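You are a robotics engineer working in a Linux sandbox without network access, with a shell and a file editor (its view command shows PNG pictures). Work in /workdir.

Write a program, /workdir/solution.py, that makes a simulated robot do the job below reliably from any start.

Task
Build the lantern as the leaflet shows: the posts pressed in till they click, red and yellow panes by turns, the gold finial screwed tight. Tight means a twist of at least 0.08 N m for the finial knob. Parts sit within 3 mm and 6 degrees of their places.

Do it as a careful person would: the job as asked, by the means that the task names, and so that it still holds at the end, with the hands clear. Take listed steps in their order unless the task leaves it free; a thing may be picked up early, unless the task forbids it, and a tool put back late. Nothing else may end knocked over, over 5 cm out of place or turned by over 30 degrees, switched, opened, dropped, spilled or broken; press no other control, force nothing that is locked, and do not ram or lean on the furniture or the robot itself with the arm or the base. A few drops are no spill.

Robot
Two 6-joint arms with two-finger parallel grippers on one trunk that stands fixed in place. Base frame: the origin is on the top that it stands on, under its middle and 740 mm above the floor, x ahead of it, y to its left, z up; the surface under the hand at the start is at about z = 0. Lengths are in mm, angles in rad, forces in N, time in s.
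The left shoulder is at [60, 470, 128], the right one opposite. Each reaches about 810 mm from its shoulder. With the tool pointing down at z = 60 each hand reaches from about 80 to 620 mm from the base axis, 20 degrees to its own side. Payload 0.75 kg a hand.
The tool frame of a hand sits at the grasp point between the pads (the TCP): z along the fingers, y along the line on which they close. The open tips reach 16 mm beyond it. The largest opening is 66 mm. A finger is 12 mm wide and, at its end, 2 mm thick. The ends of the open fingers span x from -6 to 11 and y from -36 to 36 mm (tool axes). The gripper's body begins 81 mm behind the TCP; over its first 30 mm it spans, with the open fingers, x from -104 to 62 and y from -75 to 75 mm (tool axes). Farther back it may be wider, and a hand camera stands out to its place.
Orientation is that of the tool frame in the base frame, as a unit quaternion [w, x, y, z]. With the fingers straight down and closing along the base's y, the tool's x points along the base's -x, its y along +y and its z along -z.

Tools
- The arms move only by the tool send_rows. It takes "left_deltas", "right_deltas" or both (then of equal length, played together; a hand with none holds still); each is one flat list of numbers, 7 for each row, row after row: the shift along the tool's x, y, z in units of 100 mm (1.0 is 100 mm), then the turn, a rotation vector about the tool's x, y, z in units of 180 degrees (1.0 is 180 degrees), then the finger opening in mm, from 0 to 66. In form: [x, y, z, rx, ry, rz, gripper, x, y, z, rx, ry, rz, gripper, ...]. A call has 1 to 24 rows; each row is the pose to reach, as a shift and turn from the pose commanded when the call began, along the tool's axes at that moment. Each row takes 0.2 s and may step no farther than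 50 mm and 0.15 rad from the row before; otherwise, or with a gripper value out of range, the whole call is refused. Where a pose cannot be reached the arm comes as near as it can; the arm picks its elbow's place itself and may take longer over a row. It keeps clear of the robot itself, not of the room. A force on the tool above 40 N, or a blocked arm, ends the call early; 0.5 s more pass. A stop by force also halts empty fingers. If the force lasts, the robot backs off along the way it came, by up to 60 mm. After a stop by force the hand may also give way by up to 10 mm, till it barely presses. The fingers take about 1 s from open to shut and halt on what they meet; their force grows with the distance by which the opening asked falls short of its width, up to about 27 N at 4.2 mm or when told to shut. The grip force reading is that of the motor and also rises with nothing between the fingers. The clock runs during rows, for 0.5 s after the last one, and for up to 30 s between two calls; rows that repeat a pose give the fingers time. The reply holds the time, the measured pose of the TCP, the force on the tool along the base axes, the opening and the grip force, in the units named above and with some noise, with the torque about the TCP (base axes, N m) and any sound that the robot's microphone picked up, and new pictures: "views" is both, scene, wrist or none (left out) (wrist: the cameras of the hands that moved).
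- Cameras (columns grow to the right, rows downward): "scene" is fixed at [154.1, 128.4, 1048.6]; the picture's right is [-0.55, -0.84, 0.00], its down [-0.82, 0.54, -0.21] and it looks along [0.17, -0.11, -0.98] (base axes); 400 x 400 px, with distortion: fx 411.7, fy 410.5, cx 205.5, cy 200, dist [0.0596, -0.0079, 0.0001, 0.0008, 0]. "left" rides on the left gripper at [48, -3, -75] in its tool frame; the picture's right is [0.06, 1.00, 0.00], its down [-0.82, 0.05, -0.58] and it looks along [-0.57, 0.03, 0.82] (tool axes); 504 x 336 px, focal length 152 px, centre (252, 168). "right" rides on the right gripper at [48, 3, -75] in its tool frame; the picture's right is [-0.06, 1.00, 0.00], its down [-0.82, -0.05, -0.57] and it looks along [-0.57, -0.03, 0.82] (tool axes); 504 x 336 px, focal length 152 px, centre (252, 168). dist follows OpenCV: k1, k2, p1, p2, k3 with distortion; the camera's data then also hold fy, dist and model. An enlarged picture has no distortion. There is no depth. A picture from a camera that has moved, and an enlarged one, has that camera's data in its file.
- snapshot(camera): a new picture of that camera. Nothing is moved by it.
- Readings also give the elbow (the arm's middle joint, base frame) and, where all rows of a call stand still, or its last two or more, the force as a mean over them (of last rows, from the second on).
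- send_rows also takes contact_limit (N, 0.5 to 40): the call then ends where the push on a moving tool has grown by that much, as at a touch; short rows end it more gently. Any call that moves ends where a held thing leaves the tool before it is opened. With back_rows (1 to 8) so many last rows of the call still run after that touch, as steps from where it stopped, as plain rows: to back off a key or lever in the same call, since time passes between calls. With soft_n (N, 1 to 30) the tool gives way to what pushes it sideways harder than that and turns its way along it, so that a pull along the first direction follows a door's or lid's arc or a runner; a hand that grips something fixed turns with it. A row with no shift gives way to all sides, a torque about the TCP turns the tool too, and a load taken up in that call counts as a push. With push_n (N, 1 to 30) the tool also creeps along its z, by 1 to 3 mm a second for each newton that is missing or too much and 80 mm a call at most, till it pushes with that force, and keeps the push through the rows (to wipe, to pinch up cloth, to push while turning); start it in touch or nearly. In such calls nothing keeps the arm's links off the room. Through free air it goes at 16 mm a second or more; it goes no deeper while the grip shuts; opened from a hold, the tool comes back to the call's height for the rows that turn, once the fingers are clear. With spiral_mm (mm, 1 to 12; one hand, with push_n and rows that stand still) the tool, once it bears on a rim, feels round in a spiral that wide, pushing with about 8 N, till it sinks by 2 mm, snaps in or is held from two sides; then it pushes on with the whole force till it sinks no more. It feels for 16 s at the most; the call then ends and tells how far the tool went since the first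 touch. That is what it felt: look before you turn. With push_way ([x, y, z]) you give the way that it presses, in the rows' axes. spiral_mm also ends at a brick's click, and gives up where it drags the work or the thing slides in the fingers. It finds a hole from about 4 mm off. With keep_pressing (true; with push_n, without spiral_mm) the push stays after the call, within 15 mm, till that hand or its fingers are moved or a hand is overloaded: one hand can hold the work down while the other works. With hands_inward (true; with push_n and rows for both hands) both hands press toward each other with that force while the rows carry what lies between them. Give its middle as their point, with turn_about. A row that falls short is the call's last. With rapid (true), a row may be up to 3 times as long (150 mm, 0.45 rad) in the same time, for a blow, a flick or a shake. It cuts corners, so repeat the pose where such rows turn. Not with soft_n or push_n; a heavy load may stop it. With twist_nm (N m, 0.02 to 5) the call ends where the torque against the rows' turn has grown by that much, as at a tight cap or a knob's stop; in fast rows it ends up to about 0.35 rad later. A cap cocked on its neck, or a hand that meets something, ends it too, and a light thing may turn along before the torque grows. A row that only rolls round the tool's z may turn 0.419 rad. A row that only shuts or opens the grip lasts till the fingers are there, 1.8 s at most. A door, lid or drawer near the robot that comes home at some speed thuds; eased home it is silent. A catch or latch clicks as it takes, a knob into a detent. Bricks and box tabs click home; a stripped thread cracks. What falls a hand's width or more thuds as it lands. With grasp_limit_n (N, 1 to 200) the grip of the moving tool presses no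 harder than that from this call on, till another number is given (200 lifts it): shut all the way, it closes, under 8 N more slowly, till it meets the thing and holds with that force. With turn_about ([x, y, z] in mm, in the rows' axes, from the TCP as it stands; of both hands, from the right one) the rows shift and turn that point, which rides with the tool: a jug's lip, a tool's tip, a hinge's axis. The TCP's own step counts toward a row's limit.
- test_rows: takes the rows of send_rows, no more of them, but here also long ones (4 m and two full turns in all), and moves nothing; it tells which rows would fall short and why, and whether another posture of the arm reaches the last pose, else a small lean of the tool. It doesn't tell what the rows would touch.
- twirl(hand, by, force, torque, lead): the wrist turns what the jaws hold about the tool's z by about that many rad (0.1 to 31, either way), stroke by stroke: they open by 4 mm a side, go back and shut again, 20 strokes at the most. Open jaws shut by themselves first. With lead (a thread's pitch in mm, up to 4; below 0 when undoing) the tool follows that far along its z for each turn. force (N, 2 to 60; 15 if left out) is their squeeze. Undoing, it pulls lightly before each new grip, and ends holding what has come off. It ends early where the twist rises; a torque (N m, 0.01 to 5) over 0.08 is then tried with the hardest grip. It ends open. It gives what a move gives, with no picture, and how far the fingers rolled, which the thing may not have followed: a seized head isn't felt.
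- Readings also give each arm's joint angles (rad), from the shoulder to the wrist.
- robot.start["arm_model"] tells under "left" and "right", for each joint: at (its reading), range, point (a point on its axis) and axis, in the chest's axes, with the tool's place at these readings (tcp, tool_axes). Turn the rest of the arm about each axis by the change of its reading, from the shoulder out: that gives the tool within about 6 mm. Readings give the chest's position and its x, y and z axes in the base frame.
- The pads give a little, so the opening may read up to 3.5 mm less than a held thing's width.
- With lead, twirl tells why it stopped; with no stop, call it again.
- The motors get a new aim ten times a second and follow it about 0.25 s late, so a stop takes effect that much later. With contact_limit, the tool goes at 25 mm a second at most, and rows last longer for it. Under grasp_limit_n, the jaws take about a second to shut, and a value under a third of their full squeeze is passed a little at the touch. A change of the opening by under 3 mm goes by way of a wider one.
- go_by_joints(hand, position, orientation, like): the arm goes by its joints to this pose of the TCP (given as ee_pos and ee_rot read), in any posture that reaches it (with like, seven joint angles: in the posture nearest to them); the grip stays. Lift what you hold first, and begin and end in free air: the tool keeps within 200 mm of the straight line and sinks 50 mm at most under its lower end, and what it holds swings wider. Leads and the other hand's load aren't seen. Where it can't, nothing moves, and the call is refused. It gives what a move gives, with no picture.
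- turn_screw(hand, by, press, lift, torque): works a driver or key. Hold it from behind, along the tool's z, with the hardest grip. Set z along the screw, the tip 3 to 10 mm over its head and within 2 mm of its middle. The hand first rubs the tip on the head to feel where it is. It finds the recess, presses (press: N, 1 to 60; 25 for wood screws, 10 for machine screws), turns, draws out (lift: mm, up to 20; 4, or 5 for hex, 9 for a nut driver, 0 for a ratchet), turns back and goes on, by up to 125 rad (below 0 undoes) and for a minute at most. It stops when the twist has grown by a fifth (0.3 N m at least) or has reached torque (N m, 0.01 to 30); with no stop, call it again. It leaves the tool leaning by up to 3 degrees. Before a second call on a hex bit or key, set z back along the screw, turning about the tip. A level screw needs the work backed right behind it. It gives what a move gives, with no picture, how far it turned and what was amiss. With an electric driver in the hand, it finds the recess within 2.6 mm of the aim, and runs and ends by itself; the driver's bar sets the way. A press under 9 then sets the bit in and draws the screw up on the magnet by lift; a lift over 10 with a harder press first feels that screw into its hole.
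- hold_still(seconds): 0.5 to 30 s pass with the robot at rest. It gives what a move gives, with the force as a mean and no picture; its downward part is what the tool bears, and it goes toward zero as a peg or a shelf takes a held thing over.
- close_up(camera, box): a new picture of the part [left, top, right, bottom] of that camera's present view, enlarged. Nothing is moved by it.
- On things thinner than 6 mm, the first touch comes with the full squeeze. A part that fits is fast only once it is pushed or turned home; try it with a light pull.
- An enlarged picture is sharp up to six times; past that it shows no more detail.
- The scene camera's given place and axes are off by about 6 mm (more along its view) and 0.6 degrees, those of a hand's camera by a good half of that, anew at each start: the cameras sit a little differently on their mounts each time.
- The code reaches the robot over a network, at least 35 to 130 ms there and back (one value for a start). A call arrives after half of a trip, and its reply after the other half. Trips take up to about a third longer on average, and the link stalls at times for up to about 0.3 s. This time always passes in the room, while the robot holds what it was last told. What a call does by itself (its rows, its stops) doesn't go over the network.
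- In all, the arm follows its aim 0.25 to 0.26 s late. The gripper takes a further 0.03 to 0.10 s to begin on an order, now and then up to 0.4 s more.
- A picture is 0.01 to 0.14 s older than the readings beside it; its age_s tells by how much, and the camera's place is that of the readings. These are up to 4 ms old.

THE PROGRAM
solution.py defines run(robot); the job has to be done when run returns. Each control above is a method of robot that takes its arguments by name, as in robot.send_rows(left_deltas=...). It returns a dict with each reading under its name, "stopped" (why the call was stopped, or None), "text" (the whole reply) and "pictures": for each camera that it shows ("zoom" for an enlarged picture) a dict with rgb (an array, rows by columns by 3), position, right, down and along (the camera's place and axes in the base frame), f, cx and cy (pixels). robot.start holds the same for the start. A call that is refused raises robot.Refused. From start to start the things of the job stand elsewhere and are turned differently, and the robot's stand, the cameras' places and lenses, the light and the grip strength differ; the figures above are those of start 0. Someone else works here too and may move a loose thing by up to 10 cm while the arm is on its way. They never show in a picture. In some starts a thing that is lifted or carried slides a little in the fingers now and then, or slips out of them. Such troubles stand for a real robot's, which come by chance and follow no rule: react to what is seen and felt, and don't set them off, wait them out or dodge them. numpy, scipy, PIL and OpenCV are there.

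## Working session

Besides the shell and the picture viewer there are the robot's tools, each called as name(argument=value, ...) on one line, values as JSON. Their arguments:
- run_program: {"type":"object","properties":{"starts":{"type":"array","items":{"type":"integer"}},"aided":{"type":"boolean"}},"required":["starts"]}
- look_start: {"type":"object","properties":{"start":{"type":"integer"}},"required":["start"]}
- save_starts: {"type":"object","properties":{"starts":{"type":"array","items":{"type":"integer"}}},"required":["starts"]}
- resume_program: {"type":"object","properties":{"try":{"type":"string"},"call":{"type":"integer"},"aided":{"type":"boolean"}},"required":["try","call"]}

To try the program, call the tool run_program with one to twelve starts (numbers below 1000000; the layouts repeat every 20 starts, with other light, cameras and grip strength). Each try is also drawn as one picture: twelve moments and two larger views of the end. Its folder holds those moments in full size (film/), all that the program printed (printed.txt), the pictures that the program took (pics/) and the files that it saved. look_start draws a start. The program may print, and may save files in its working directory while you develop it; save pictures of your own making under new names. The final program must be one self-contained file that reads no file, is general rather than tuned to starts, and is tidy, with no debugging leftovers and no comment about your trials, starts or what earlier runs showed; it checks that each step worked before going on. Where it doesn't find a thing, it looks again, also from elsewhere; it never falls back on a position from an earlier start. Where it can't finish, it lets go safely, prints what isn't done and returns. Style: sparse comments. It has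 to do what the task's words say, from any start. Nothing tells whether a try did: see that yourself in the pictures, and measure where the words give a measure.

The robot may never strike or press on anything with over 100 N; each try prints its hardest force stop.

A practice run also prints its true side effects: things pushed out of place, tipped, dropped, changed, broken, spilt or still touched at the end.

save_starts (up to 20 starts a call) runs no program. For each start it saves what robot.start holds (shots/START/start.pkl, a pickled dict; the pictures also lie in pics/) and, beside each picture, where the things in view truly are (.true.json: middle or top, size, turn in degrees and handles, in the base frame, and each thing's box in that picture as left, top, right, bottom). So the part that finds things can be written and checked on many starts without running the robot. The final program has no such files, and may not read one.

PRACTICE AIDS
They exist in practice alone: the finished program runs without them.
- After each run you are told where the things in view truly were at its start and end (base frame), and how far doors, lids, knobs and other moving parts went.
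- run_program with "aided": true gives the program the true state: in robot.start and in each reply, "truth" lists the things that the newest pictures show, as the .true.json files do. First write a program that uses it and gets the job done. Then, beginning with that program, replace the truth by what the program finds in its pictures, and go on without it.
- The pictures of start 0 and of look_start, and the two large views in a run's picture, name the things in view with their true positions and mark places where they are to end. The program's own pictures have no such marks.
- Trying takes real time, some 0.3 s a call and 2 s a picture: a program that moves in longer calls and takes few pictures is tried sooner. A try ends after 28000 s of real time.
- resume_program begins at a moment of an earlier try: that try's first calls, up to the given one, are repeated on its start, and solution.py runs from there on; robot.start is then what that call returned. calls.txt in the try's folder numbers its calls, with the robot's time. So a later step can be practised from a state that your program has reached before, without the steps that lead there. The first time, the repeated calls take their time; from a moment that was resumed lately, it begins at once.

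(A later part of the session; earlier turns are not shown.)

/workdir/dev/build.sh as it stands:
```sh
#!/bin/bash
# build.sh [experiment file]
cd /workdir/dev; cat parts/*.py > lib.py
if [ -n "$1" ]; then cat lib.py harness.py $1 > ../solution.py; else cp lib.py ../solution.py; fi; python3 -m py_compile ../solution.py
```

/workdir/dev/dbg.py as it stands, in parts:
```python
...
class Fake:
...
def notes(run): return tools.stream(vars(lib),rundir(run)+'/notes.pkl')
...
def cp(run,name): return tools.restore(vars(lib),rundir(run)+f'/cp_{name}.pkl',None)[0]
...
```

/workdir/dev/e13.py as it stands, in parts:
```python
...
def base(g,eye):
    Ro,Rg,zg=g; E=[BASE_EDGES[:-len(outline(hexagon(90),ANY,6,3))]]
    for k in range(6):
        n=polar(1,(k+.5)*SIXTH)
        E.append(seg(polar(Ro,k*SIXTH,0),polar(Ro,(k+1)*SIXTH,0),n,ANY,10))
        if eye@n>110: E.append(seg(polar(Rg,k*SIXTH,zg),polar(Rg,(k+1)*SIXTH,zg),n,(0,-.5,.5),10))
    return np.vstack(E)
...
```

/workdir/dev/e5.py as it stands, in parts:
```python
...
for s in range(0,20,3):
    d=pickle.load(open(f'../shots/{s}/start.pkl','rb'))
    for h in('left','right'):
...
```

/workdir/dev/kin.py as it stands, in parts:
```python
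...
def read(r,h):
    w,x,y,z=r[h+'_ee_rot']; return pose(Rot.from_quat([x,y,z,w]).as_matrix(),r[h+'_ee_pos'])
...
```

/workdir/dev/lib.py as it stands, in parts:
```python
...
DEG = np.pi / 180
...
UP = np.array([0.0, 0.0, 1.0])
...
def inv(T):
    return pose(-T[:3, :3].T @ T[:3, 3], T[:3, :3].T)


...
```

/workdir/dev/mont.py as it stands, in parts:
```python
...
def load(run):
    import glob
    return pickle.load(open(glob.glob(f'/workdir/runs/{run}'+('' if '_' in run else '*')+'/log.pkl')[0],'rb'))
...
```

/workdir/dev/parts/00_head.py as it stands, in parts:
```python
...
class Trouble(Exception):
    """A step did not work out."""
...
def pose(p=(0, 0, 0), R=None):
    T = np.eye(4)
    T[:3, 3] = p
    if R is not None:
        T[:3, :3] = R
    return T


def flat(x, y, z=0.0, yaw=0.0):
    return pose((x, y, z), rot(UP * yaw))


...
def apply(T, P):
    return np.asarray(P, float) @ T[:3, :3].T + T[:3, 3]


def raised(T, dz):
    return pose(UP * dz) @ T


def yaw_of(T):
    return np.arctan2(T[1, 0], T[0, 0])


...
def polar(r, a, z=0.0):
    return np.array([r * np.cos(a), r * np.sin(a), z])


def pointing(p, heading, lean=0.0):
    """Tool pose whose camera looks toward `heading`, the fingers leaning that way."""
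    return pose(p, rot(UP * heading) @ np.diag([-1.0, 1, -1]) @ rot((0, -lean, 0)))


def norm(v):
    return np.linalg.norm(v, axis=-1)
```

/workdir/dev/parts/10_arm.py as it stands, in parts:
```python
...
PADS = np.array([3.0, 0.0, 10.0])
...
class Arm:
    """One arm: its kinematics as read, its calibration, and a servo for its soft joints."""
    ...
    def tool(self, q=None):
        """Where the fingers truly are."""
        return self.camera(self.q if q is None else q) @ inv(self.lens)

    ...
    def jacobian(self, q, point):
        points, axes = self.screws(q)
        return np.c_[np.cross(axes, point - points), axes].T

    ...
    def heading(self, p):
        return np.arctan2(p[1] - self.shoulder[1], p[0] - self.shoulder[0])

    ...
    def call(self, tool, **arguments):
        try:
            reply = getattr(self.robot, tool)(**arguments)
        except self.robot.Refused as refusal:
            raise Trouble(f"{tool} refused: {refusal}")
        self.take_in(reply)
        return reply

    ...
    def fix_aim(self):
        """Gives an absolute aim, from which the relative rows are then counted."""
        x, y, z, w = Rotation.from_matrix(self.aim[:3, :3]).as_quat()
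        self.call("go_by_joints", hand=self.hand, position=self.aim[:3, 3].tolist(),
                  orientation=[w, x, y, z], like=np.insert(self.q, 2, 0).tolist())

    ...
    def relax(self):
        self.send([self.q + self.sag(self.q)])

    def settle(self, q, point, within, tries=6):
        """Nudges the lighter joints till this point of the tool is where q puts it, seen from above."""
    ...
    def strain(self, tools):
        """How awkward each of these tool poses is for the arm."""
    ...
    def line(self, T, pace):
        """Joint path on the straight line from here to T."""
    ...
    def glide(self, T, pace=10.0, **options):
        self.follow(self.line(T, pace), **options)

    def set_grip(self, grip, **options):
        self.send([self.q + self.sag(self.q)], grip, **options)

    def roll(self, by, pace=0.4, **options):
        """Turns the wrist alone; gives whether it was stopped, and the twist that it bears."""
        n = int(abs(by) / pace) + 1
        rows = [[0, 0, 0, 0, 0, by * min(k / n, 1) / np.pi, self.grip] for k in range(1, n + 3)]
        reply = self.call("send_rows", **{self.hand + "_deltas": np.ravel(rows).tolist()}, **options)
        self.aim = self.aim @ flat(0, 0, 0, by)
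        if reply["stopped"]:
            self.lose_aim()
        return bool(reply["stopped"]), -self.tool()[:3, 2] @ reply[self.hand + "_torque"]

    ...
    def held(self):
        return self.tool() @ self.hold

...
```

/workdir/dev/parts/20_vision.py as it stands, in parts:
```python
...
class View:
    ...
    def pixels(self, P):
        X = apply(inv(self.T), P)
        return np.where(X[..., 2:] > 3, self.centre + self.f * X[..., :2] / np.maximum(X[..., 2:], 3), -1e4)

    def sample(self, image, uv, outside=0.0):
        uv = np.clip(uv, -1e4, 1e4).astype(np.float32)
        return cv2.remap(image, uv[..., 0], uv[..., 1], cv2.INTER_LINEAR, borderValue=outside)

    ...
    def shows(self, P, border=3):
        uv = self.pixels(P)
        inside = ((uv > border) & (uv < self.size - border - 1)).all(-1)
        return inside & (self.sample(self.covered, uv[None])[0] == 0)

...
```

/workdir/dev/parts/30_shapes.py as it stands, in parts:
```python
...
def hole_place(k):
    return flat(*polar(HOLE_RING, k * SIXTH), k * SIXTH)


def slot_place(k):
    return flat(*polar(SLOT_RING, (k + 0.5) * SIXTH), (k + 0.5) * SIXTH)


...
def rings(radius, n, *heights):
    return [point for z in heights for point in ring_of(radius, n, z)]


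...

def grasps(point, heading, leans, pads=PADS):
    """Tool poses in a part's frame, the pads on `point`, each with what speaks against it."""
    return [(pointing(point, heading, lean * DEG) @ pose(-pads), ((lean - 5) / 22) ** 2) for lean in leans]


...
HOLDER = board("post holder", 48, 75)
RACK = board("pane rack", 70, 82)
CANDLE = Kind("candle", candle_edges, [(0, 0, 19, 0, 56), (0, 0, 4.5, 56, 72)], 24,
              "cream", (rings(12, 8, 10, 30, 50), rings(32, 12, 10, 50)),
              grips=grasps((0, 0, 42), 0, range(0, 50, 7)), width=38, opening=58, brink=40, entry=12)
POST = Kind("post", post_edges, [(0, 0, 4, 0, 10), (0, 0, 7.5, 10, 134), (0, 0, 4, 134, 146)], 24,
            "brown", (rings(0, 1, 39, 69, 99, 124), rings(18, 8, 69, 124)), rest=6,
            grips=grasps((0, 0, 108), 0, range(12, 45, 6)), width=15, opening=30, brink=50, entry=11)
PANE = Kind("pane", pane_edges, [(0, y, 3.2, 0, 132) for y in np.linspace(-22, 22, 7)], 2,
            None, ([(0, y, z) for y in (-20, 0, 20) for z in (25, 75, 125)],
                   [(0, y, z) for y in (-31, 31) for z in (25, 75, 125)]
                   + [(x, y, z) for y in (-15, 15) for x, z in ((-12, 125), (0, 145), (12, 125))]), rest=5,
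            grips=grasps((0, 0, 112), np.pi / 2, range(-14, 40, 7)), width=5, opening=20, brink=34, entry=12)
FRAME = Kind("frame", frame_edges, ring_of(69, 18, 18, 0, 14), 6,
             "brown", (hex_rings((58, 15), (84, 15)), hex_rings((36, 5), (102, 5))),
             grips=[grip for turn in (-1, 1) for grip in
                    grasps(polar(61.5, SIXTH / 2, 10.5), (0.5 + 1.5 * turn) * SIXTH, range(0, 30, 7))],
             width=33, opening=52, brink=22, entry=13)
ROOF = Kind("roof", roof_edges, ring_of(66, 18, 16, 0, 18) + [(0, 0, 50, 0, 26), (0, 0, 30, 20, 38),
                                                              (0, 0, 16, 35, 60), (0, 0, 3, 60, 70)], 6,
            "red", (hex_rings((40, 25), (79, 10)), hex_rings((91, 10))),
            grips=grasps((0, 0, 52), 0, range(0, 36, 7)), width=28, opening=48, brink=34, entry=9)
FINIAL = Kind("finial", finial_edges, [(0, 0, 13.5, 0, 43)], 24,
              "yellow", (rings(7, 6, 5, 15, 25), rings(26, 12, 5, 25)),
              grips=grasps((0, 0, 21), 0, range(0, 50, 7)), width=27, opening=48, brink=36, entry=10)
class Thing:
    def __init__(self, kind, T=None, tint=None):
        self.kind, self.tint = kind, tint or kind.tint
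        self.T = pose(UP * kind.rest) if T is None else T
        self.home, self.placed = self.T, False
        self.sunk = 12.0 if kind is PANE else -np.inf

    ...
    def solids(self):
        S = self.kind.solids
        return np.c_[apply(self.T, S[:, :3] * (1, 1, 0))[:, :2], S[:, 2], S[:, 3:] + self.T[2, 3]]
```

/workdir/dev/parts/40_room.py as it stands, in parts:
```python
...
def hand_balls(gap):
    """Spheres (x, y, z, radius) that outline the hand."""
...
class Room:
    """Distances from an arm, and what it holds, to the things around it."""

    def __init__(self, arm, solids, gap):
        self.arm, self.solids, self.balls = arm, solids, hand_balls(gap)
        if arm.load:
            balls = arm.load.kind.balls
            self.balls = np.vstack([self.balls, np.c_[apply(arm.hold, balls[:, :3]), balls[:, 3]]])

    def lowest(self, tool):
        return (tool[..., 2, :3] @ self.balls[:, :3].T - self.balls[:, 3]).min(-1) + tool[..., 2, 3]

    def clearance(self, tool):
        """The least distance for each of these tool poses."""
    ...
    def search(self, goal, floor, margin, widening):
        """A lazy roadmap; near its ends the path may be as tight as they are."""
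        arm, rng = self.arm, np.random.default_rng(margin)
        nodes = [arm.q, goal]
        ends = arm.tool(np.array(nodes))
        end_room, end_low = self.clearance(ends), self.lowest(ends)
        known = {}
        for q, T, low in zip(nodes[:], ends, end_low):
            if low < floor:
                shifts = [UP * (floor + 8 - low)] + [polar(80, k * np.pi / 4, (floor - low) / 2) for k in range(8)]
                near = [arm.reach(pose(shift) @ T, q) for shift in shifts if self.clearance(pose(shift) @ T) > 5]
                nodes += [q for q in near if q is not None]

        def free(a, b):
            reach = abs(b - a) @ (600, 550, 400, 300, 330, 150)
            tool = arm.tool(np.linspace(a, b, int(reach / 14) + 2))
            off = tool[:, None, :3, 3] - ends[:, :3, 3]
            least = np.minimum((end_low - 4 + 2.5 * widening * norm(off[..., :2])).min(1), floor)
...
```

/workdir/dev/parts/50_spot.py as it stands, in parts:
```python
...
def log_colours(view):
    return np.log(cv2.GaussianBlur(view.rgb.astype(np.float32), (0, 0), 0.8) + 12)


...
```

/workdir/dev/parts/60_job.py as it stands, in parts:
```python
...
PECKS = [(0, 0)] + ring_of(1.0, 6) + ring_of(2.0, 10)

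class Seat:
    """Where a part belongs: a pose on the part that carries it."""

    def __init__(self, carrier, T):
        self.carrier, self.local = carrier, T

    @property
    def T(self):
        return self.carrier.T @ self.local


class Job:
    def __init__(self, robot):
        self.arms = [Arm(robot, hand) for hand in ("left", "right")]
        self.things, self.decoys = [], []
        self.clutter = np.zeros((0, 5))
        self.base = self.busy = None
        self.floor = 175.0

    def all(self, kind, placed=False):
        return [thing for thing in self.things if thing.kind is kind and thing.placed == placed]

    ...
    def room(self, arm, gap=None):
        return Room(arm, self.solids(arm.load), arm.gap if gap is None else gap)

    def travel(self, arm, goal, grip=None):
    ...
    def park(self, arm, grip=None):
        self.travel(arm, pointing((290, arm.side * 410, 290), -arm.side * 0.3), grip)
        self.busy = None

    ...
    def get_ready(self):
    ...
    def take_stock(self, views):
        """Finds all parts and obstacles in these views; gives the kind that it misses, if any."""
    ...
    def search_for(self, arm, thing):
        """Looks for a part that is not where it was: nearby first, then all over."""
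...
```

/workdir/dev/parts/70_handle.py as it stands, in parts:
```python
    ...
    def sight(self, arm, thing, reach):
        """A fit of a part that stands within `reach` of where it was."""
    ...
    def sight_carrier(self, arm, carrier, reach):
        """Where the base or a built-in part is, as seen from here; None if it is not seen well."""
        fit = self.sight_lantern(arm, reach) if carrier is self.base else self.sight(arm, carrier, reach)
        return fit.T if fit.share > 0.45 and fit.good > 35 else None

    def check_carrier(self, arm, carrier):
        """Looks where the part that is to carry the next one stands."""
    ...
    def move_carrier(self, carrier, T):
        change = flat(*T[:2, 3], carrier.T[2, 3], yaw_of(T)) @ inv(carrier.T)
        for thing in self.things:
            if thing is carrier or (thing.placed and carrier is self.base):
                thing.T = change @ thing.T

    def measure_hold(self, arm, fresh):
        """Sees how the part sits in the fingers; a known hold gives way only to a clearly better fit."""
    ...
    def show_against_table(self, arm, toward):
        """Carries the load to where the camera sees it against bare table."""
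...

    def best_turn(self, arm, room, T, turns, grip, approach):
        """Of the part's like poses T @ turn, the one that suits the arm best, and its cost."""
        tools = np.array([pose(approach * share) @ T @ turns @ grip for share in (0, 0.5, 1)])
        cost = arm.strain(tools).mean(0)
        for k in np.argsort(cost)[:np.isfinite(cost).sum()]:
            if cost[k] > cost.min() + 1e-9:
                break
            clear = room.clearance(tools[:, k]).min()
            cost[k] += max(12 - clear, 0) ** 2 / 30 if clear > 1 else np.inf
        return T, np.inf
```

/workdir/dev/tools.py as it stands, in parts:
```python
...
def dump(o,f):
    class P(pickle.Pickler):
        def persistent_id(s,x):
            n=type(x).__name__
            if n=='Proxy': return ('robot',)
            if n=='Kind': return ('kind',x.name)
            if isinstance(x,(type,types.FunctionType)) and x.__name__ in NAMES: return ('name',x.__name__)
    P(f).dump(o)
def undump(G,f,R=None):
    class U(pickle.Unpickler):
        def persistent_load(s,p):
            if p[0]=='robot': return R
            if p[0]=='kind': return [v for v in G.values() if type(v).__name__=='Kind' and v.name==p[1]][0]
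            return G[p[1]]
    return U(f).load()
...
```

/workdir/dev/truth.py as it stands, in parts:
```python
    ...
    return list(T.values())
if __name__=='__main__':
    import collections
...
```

```bash
cd /workdir/dev; cat > ed.py <<'E'
def sub(p,a,b,n=1):
    p='/workdir/dev/parts/'+p; s=open(p).read(); assert a in s,(p,a); open(p,'w').write(s.replace(a,b,n))
def cut(p,a,b,new):
    p='/workdir/dev/parts/'+p; s=open(p).read(); i=s.index(a); j=s.index(b,i) if b else len(s); open(p,'w').write(s[:i]+new+s[j:])
E
python3 - <<'E'
from ed import *
cut('10_arm.py','    def set_grip','    def roll','''    def set_grip(self, grip, **options):
        self.grip = grip
        self.call("send_rows", **{self.hand + "_deltas": [0, 0, 0, 0, 0, 0, grip]}, **options)

''')
cut('40_room.py','    def __init__(self, arm, solids, gap','    def lowest','''    def __init__(self, arm, solids, gap, loaded=False):
        self.arm, self.solids, self.balls = arm, solids, hand_balls(gap)
        if loaded:
            balls = arm.load.kind.balls
            self.balls = np.vstack([self.balls, np.c_[apply(arm.hold, balls[:, :3]), balls[:, 3]]])

''')
sub('60_job.py','arm.gap if gap is None else gap)','arm.gap if gap is None else gap, arm.load is not None)')
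cut('60_job.py','class Seat:','class Job:','''class Seat:
    """Where a part goes: a pose on the part that carries it, or on the table.

    sort: whether the part just rests there, clicks in, or is set on a stud
    aside: how far out along the seat's x the part comes in from
    """

    def __init__(self, carrier, T, sort="rest", aside=0.0):
        self.carrier, self.local, self.sort, self.aside = carrier, T, sort, aside

    @property
    def T(self):
        return self.carrier.T @ self.local if self.carrier else self.local

    def approach(self, kind):
        return self.T[:3, 0] * self.aside + UP * (kind.entry + (12 if self.aside else 20))


''')
sub('30_shapes.py','''        self.home, self.placed = self.T, False
''','''        self.seat, self.placed = None, False
''')
cut('70_handle.py','    def best_turn',None,'''    def best_turn(self, arm, room, T, turns, grip, approach):
        """Of the part's like poses T @ turn, the one that suits the arm best, and its cost."""
        tools = np.array([pose(approach * share) @ T @ turns @ grip for share in (0, 0.5, 1)])
        cost = arm.strain(tools).mean(0)
        open_ = np.isfinite(cost)
        if open_.any():
            clear = room.clearance(tools[:, open_]).min(0)
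            cost[open_] += np.where(clear > 1, np.maximum(12 - clear, 0) ** 2 / 30, np.inf)
        for k in np.argsort(cost)[:3]:
            if np.isfinite(cost[k]) and all(arm.reach(tool) is not None for tool in tools[::2, k]):
                return T @ turns[k], cost[k]
        return T, np.inf

    def plan(self, things, seat):
        """The cheapest way to bring one of these things to the seat: cost, arm, thing, its pose, grip."""
        kind, best = things[0].kind, (np.inf, None, None, None, None)
        for arm in self.arms:
            for thing in sorted(things, key=lambda t: norm(t.T[:3, 3] - arm.shoulder))[:2]:
                taking, putting = (Room(arm, self.solids(thing), gap) for gap in (kind.opening, kind.width + 12))
                for grip, cost in kind.grips:
                    if cost < best[0]:
                        T, more = self.best_turn(arm, taking, thing.T, kind.turns, grip, UP * (kind.brink + 20))
                        cost += more
                    if cost < best[0]:
                        cost += self.best_turn(arm, putting, seat.T, kind.turns, grip, seat.approach(kind))[1]
                    if cost < best[0]:
                        best = cost, arm, thing, T, grip
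        return best

    def take(self, arm, thing, grip):
        """Goes down on the part, looking at it on the way, and grips it; False if it is not there."""
        kind = thing.kind
        self.travel(arm, raised(thing.T @ grip, kind.brink + 20), kind.opening)
        for reach, height in ((6, kind.brink), (2.5, 0)):
            fit = self.sight(arm, thing, reach)
            if fit.share < 0.5 or fit.good < 15:
                return False
            thing.T = fit.T
            path = arm.line(raised(thing.T @ grip, height), 10)
            arm.follow(path, **({} if height else {"contact_limit": 25}))
        arm.settle(path[-1], PADS, 0.9, 4)
        arm.set_grip(0, grasp_limit_n=200)
        if not arm.grips(kind):
            return False
        arm.load, arm.hold, thing.sunk = thing, inv(arm.tool()) @ thing.T, -np.inf
        thing.T = flat(*thing.T[:3, 3], yaw_of(thing.T))
        thing.seat = thing.seat or Seat(None, thing.T)
        return True

    def fetch(self, things, seat):
        """Grips one of these like parts, so that it can be put into the seat; gives the arm."""
        for attempt in range(6):
            _, arm, thing, T, grip = self.plan(things, seat)
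            if arm is None:
                raise Trouble(f"no arm can bring the {things[0].kind.name} to its place")
            thing.T = T
            try:
                if self.take(arm, thing, grip):
                    return arm
            except Trouble:
                arm.fix_aim()
            arm.set_grip(thing.kind.opening)
            self.rise(arm, 50)
            if attempt == 2 and thing.kind in (CANDLE, FINIAL):
                self.decoys.append(Thing(thing.kind, thing.T))
            self.search_for(arm, thing)
        raise Trouble(f"cannot get hold of the {things[0].kind.name}")

    # ------------------------------------------------------------ putting in

    def draw_out(self, arm, seat, P):
        """Takes the load from its pose P in the seat to where the seat is approached from."""
        approach = seat.approach(arm.load.kind)
        arm.glide(raised(P, approach[2]) @ inv(arm.hold), 7)
        if seat.aside:
            arm.glide(pose(approach) @ P @ inv(arm.hold), 5)

    def line_up(self, arm, seat):
        """Brings the load over the seat, and gives its pose in the seat as seen from there."""
        kind, approach = arm.load.kind, seat.approach(arm.load.kind)
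        room = Room(arm, self.solids(arm.load), kind.width + 12)
        P, cost = self.best_turn(arm, room, seat.T, kind.turns, inv(arm.hold), approach)
        if not np.isfinite(cost):
            raise Trouble(f"the {kind.name} does not reach its place as it is held")
        self.travel(arm, pose(approach) @ P @ inv(arm.hold))
        self.measure_hold(arm, False)
        if seat.carrier and kind not in (FRAME, ROOF):
            T = self.sight_carrier(arm, seat.carrier, 2)
            if T is None:
                raise Trouble(f"the {seat.carrier.kind.name} is not where it was")
            P = T @ inv(seat.carrier.T) @ P
            self.move_carrier(seat.carrier, T)
        if seat.aside:
            arm.glide(raised(P, kind.entry + 8) @ inv(arm.hold), 4)
        return P

    def peck(self, arm, touch):
        """Hovers just over the pose of first touch, then dips by the shoulder; tells how far it sank."""
        q = arm.line(touch @ inv(arm.hold), 50)[-1]
        rise = np.eye(6)[1] / arm.jacobian(q, touch[:3, 3])[2, 1]
        arm.glide(arm.tool(q + 5 * rise), 4)
        arm.settle(q + (arm.held()[2, 3] - touch[2, 3]) * rise, arm.hold[:3, 3], 0.6, 3)
        dip = (arm.held()[2, 3] - touch[2, 3] + 6) * rise
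        arm.follow([arm.q - dip * k / 3 for k in (1, 2, 3)])
        return touch[2, 3] - arm.held()[2, 3]

    def feel_in(self, arm, seat, P, offsets):
        """Pecks about P till the load sinks in; gives the pose at which it did, or None."""
        touch = raised(P, arm.load.kind.entry)
        enough = self.peck(arm, pose(4 * arm.tool()[:3, 1]) @ touch) + 2 if seat.sort == "stud" else 3
        for x, y in offsets:
            if self.peck(arm, pose((x, y, 0)) @ touch) > enough:
                return pose((x / 2, y / 2, 0)) @ P
        return None

    def press_home(self, arm, seat, P):
        """Presses the load down to P; tells whether it got there."""
        for force in {"click": (1, 4, 9, 15), "rest": (1, 3), "stud": (0.5,)}[seat.sort]:
            arm.press(P @ inv(arm.hold), arm.hold[:3, 3], force)
            short = arm.held()[2, 3] - P[2, 3]
            home = "snap" in arm.heard if seat.sort == "click" else short < 1.8 or seat.sort == "stud"
            if home:
                break
        arm.relax()
        return short > -3.5 and (home or short < 1)

    def fit_in(self, arm, seat):
        """Puts the load into the seat and lets go of it."""
        thing = arm.load
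        for attempt, offsets in enumerate((PECKS[:7], PECKS, PECKS)):
            if attempt or thing.kind in (PANE, FINIAL):
                self.show_against_table(arm, seat.T[:3, 3])
            self.measure_hold(arm, True)
            P, arm.heard = self.line_up(arm, seat), ""
            found = self.feel_in(arm, seat, P, offsets)
            if found is not None and self.press_home(arm, seat, found):
                return self.let_go(arm, seat, P)
            self.draw_out(arm, seat, P)
        raise Trouble(f"the {thing.kind.name} does not go into its place")

    def let_go(self, arm, seat, P):
        thing, arm.load = arm.load, None
        turn = max(thing.kind.turns, key=lambda turn: np.trace((inv(seat.T @ turn) @ P)[:3, :3]))
        thing.T, thing.seat = seat.T @ turn, seat if seat.carrier else None
        thing.sunk = thing.kind.entry if thing.kind is PANE else -np.inf
        arm.set_grip(thing.kind.width + 14)
        self.rise(arm, thing.kind.brink + 5)

    def install(self, things, seat):
        """Takes one of these like parts, puts it into the seat, and gives it."""
        for attempt in range(4):
            if attempt or things[0].kind in (FRAME, ROOF, FINIAL):
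                self.check_carrier(self.plan(things, seat)[1] or self.nearest_arm(seat.T), seat.carrier)
            arm = self.fetch(things, seat)
            thing = arm.load
            try:
                self.draw_out(arm, thing.seat, thing.T)
                self.fit_in(arm, seat)
                thing.placed = True
                return thing
            except Trouble:
                self.recover(arm, thing)
        raise Trouble(f"the {things[0].kind.name} does not go into its place")

    def recover(self, arm, thing):
        """Puts the load back where it came from, or looks for it if it is lost."""
        arm.fix_aim()
        if arm.load:
            arm.set_grip(0)
            if arm.grips(thing.kind):
                self.rise(arm, 25)
                return self.fit_in(arm, thing.seat)
        arm.load = thing.seat = None
        arm.set_grip(thing.kind.opening)
        self.rise(arm, 50)
        self.search_for(arm, thing)

    def nearest_arm(self, T):
        return min(self.arms, key=lambda arm: norm(T[:3, 3] - arm.shoulder))
''')
E
cat > parts/80_build.py <<'E'

    # ------------------------------------------------------------ the steps

    def is_taken(self, seat):
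        return any(thing.placed and norm((thing.T - seat.T)[:3, 3]) < 8 for thing in self.things)

    def put_candle(self):
        if self.all(CANDLE):
            self.install(self.all(CANDLE), Seat(self.base, pose(-12 * UP)))

    def put_posts(self):
        arm = self.nearest_arm(self.all(HOLDER)[0].T)
        seats = [Seat(self.base, raised(hole_place(k), -11), "click") for k in range(6)]
        for seat in sorted(seats, key=lambda seat: -norm(seat.T[:3, 3] - arm.shoulder)):
            if not self.is_taken(seat):
                self.install(self.all(POST), seat)

    def put_panes(self):
        arm = self.nearest_arm(self.all(RACK)[0].T)
        seats = [Seat(self.base, raised(slot_place(k), -12), aside=20) for k in range(6)]
        far = np.argmax([norm(seat.T[:3, 3] - arm.shoulder) for seat in seats])
        for k, seat in enumerate(seats[far:] + seats[:far]):
            if self.is_taken(seat):
                continue
            panes = [pane for pane in self.all(PANE) if pane.tint == ("red", "yellow")[k % 2]]
            if self.plan(panes, seat)[0] > 5:
                panes = self.pass_on(panes, seat, [s for s in seats if s is not seat and not self.is_taken(s)])
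            self.install(panes, seat)

    def pass_on(self, panes, seat, free):
        """Stands a pane in a slot from which the other arm can bring it to the seat, if that is easier."""
        costs = [self.plan(panes, via)[0] + self.plan([Thing(PANE, via.T)], seat)[0] for via in free]
        if min(costs, default=np.inf) >= self.plan(panes, seat)[0]:
            return panes
        pane = self.install(panes, free[np.argmin(costs)])
        pane.placed = False
        return [pane]

    def put_frame(self):
        if self.all(FRAME):
            self.install(self.all(FRAME), Seat(self.base, pose(122 * UP), "click"))

    def put_roof(self):
        if self.all(ROOF):
            self.install(self.all(ROOF), Seat(self.all(FRAME, True)[0], pose(5 * UP)))

    def put_finial(self):
        seat = Seat(self.all(ROOF, True)[0], pose(60 * UP), "stud")
        for _ in range(3):
            finial = self.install(self.all(FINIAL), seat) if self.all(FINIAL) else self.all(FINIAL, True)[0]
            if self.screw_tight(self.nearest_arm(seat.T), seat):
                return
            finial.T, finial.placed = raised(seat.T, 6), False
        raise Trouble("the finial does not get tight")

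    def screw_tight(self, arm, seat):
        """Turns the finial down in long strokes of the wrist; a light grip slips where it seats."""
        middle = seat.T[:3, 3] + 22 * UP
        for lean in np.arange(0, 12) * DEG:
            upright = pointing(middle, arm.heading(middle), lean) @ pose(-10 * UP)
            if np.isfinite(arm.strain(upright)):
                break
        behind = upright @ pose((45, 0, -10))
        self.travel(arm, behind, 44)
        arm.glide(upright, 8)
        unrolled, tight = arm.q[5], False
        for _ in range(12):
            arm.roll(-2.6 - arm.q[5])
            arm.fix_aim()
            q = arm.line(upright @ flat(0, 0, 0, arm.q[5] - unrolled), 50)[-1]
            arm.follow([q])
            arm.settle(q, 10 * UP, 0.7, 3)
            arm.set_grip(0, grasp_limit_n=7)
            seated = arm.roll(4.8, 0.26, twist_nm=0.08)[0]
            arm.set_grip(0, grasp_limit_n=200)
            there = arm.grips(FINIAL)
            tight = there and self.tighten(arm, 12 if seated else 2)
            arm.set_grip(42)
            if tight or not there:
                break
        arm.roll(unrolled - arm.q[5])
        arm.fix_aim()
        arm.glide(behind, 8)
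        return tight

    def tighten(self, arm, steps):
        """Turns on in small steps till the twist is well over what is asked; False if it does not rise."""
        twists = [0.0]
        while steps > 0 and len(twists) < 25:
            steps -= twists[-1] < 0.11
            twists.append(arm.roll(0.03 if twists[-1] < 0.11 else 0.012)[1])
            if min(twists[-2:]) > TIGHT:
                return True
            steps += steps == 0 and twists[-1] >= 0.11
        return False

    def build(self):
        if not self.all(HOLDER):
            self.get_ready()
        for put in (self.put_candle, self.put_posts, self.put_panes, self.put_frame, self.put_roof, self.put_finial):
            put()

    def withdraw(self):
        for arm in sorted(self.arms, key=lambda arm: arm is not self.busy):
            self.park(arm)
E
python3 - <<'E'
from ed import *
sub('60_job.py','PECKS =','TIGHT = 0.18\nPECKS =')
E
./build.sh; cat > sim.py <<'E'
"""kinematic dry run on all layouts: planning only"""
from dbg import *
from truth import truth
import time,sys,traceback
BASEY={}
def make(s):
    st=pickle.load(open(f'../shots/{s}/start.pkl','rb')); job=Job(Fake(st))
    try:
        j=cp(f'{RUN}_start{s}','cal')
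    except Exception: j=None
    return job,j
RUN='024'
def survey(s):
    job=cp(f'{RUN}_start{s}','cal')
    V=[n[5] for n in notes(f'{RUN}_start{s}') if n[1]=='survey' and n[4][1]==0]; W={}
    for h in('left','right'):
        P=apply(job.base.T,rings(115,40,-30))
        W[h]=np.median(np.vstack([n[2].sample(log_colours(n[2]),n[2].pixels(P)[None])[0][n[2].shows(P)] for n in notes(f'{RUN}_start{s}') if n[1]=='sight' and n[2].arm==h]),0)
    for v in V: v.table=W[v.arm]; v.covered[285:]=255
    job.decoys=[]; job.busy=None; job.clutter=np.zeros((0,5)); job.base.seat=None
    job.take_stock(V); job.floor=80.
    return job
log=[]
def follow(s,path,grip=None,**o):
    s.q=path[-1]
    if grip is not None: s.gap=grip
Arm.follow=follow; Arm.fix_aim=Arm.relax=lambda s:None; Arm.settle=lambda *a:None
def set_grip(s,g,**o): s.gap=g or 20
Arm.set_grip=set_grip
def grips(s,k): s.gap=k.width-1; return True
Arm.grips=grips
def press(s,T,*a): s.q=s.line(T,3)[-1]; s.heard='snap'
Arm.press=press
def roll(s,by,*a,**k): s.q=s.q+np.eye(6)[5]*by; return True,.3
Arm.roll=roll
class F:
    def __init__(s,T): s.T=T; s.share=1; s.good=99
Job.sight=lambda j,a,t,r:F(t.T); Job.sight_lantern=lambda j,a,r:F(j.base.T); Job.measure_hold=lambda *a:None
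_peck=Job.peck; n=[0]
def peck(j,a,t): r=_peck(j,a,t); n[0]+=1; return r-(5 if a.load.kind is FINIAL and n[0]%2==1 else 0)
Job.peck=peck
_way=Room.way
def way(r,*a):
    t=time.time()
    try: c=_way(r,*a); return c
    finally:
        if time.time()-t>2: log.append('SLOW%.0f'%(time.time()-t))
Room.way=way
_take=Job.take
def take(j,a,t,g):
    log.append('%s:%s%.0f'%(a.hand[0].upper(),t.kind.name[:3],np.arccos(min(1,-g[2,2]))/DEG))
    try: return _take(j,a,t,g)
    except Trouble as e: log.append('TAKE!'+str(e)); raise ValueError
Job.take=take
def recover(j,a,t): raise ValueError(traceback.format_exc().splitlines()[-9:])
Job.recover=recover
if __name__=='__main__':
  for s in map(int,sys.argv[1:]):
    t0=time.time(); f=f'/tmp/j{s}.pkl'; import os
    if not os.path.exists(f): tools.dump(survey(s),open(f,'wb'))
    job=tools.undump(vars(lib),open(f,'rb')); t1=time.time(); log.clear()
    try: job.build(); job.withdraw()
    except Exception as e: log.append(repr(e))
    print(s,job.base.T[:2,3].round(),'%.0fs %.0fs'%(t1-t0,time.time()-t1),' '.join(log),flush=True)
E
(python3 sim.py 0 1 2 3 > /tmp/o1 2>&1 & python3 sim.py 5 6 7 8 9 >/tmp/o2 2>&1; wait); cat /tmp/o1 /tmp/o2
```

```text
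0 [280. -72.] 5s 19s R:can14 L:pos36 L:pos30 L:pos24 L:pos18 L:pos12 L:pos12 R:pan0 SLOW6 R:pan0 SLOW5 R:pan0 R:pan0 R:pan28 R:pan0 L:fra14 R:roo7 R:fin14 ValueError(['Traceback (most recent call last):', '  File "/workdir/dev/lib.py", line 1513, in install', '    self.fit_in(arm, seat)', '    ~~~~~~~~~~~^^^^^^^^^^^', '  File "/workdir/dev/lib.py", line 1494, in fit_in', '    raise Trouble(f"the {thing.kind.name} does not go into its place")', 'lib.Trouble: the finial does not go into its place'])
1 [280. -73.] 6s 12s L:can7 L:pos36 L:pos30 L:pos24 L:pos18 L:pos12 L:pos12 R:pan0 SLOW4 R:pan0 SLOW2 R:pan0 R:pan0 R:pan0 R:pan0 L:fra21 R:roo7 R:fin21
2 [298. -23.] 5s 11s R:can7 L:pos24 L:pos24 L:pos12 L:pos12 L:pos12 L:pos12 R:pan0 L:pan7 R:pan14 SLOW3 R:pan0 R:pan0 R:pan0 R:pan7 L:fra7 R:roo14 L:fin28
3 [284. -18.] 5s 15s L:can7 L:pos24 L:pos24 L:pos12 L:pos12 L:pos12 L:pos12 R:pan0 L:pan7 R:pan14 SLOW4 R:pan0 R:pan0 R:pan0 R:pan7 SLOW3 L:fra7 R:roo14 R:fin14
5 [295. -73.] 6s 11s R:can7 L:pos36 L:pos36 L:pos24 L:pos24 L:pos24 L:pos30 R:pan0 SLOW8 ValueError(['  File "/workdir/dev/lib.py", line 1085, in travel', '    arm.follow(arm.spaced(room.way(q, self.floor), 40), grip)', '                          ~~~~~~~~^^^^^^^^^^^^^^^', '  File "/workdir/dev/sim.py", line 45, in way', '    try: c=_way(r,*a); return c', '           ~~~~^^^^^^', '  File "/workdir/dev/lib.py", line 846, in way', '    raise Trouble(f"no free way for the {self.arm.hand} arm")', 'lib.Trouble: no free way for the right arm'])
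6 [293. -73.] 5s 8s R:can7 L:pos36 L:pos36 L:pos24 L:pos18 L:pos12 L:pos12 R:pan0 SLOW6 ValueError(['  File "/workdir/dev/lib.py", line 1085, in travel', '    arm.follow(arm.spaced(room.way(q, self.floor), 40), grip)', '                          ~~~~~~~~^^^^^^^^^^^^^^^', '  File "/workdir/dev/sim.py", line 45, in way', '    try: c=_way(r,*a); return c', '           ~~~~^^^^^^', '  File "/workdir/dev/lib.py", line 846, in way', '    raise Trouble(f"no free way for the {self.arm.hand} arm")', 'lib.Trouble: no free way for the right arm'])
7 [292. -23.] 6s 10s R:can28 L:pos24 L:pos24 L:pos12 L:pos12 L:pos12 L:pos12 R:pan0 L:pan7 R:pan14 SLOW4 R:pan0 R:pan0 R:pan14 R:pan7 L:fra7 R:roo7 L:fin28
8 [284. -23.] 5s 12s L:can7 L:pos24 L:pos24 L:pos12 L:pos12 L:pos12 L:pos12 R:pan0 L:pan7 R:pan7 SLOW3 R:pan0 R:pan0 R:pan0 R:pan7 L:fra7 R:roo14 L:fin35
9 [285. -72.] 5s 10s R:can7 L:pos30 L:pos30 L:pos24 L:pos18 L:pos12 L:pos12 R:pan0 SLOW7 ValueError(['  File "/workdir/dev/lib.py", line 1085, in travel', '    arm.follow(arm.spaced(room.way(q, self.floor), 40), grip)', '                          ~~~~~~~~^^^^^^^^^^^^^^^', '  File "/workdir/dev/sim.py", line 45, in way', '    try: c=_way(r,*a); return c', '           ~~~~^^^^^^', '  File "/workdir/dev/lib.py", line 846, in way', '    raise Trouble(f"no free way for the {self.arm.hand} arm")', 'lib.Trouble: no free way for the right arm'])
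```

```bash
cd /workdir/dev; python3 - <<'E'
from ed import *
sub('30_shapes.py','def grasps(point, heading, leans, pads=PADS):','def grasps(point, heading, leans, best=5):')
sub('30_shapes.py','@ pose(-pads), ((lean - 5) / 22) ** 2)','@ pose(-PADS), ((lean - best) / 22) ** 2)')
sub('30_shapes.py','np.pi / 2, range(-14, 40, 7))','np.pi / 2, range(0, -40, -7), -10)')
sub('60_job.py','(kind.entry + (12 if self.aside else 20))','(kind.entry + 20)')
sub('80_build.py','aside=20','aside=30')
sub('70_handle.py','grip, seat.approach(kind))[1]','grip, 1.3 * seat.approach(kind))[1]')
sub('40_room.py','polar(80, k * np.pi / 4, (floor - low) / 2) for k in range(8)]','polar(90, yaw_of(T) + k * np.pi / 4, (floor - low) * 0.8)\n                                                     for k in range(8)]')
s=open('sim.py').read().replace("n[0]+=1; return","n[0]+=a.load.kind is FINIAL; return").replace("raise ValueError(traceback.format_exc().splitlines()[-9:])","raise ValueError(traceback.format_exc().splitlines()[-1])").replace("np.arccos(min(1,-g[2,2]))/DEG))","np.arccos(min(1,-g[2,2]))/DEG*-np.sign(g[2,0])))")
open('sim.py','w').write(s)
E
./build.sh; (python3 sim.py 0 1 2 3 > /tmp/o1 2>&1 & python3 sim.py 5 6 7 8 9 >/tmp/o2 2>&1; wait); cat /tmp/o1 /tmp/o2
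```

```text
0 [280. -72.] 0s 11s R:can14 L:pos36 L:pos30 L:pos24 L:pos18 L:pos12 L:pos12 R:pan-0 L:pan-7 R:pan-0 R:pan-7 R:pan-7 R:pan-28 R:pan-0 L:fra14 R:roo7 R:fin14
1 [280. -73.] 0s 9s L:can7 L:pos36 L:pos36 L:pos24 L:pos18 L:pos12 L:pos12 R:pan-0 L:pan-7 R:pan-0 R:pan-7 R:pan-7 R:pan-7 R:pan-0 L:fra21 R:roo7 R:fin21
2 [298. -23.] 0s 9s R:can7 L:pos24 L:pos24 L:pos12 L:pos12 L:pos12 L:pos12 R:pan-7 L:pan-0 R:pan-14 R:pan-7 R:pan-7 R:pan-7 R:pan-14 L:fra-0 R:roo14 L:fin28
3 [284. -18.] 0s 9s L:can7 L:pos24 L:pos24 L:pos12 L:pos12 L:pos12 L:pos12 R:pan-7 L:pan-0 R:pan-14 SLOW3 R:pan-7 R:pan-7 R:pan-7 R:pan-14 L:fra7 R:roo14 R:fin14
5 [295. -73.] 0s 11s R:can7 L:pos36 L:pos36 L:pos24 L:pos24 L:pos24 L:pos30 R:pan-0 L:pan-14 R:pan-0 R:pan-7 R:pan-7 R:pan-7 R:pan-0 R:fra14 R:roo7 R:fin35
6 [293. -73.] 0s 10s R:can7 L:pos36 L:pos36 L:pos24 L:pos24 L:pos12 L:pos12 R:pan-0 L:pan-7 R:pan-0 R:pan-7 R:pan-7 R:pan-7 R:pan-0 L:fra21 R:roo7 L:fin35
7 [292. -23.] 0s 8s R:can28 L:pos24 L:pos24 L:pos12 L:pos12 L:pos12 L:pos12 R:pan-7 L:pan-0 R:pan-14 R:pan-7 R:pan-7 R:pan-7 R:pan-14 L:fra7 R:roo7 L:fin28
8 [284. -23.] 0s 10s L:can7 L:pos24 L:pos24 L:pos12 L:pos12 L:pos12 L:pos12 R:pan-7 L:pan-0 R:pan-14 SLOW3 R:pan-7 R:pan-7 R:pan-7 R:pan-7 L:fra7 R:roo14 L:fin35
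9 [285. -72.] 0s 7s R:can7 L:pos36 L:pos30 L:pos24 L:pos18 L:pos12 L:pos12 R:pan-0 L:pan-7 R:pan-0 R:pan-7 R:pan-7 R:pan-7 R:pan-0 L:fra14 R:roo7 R:fin14
```

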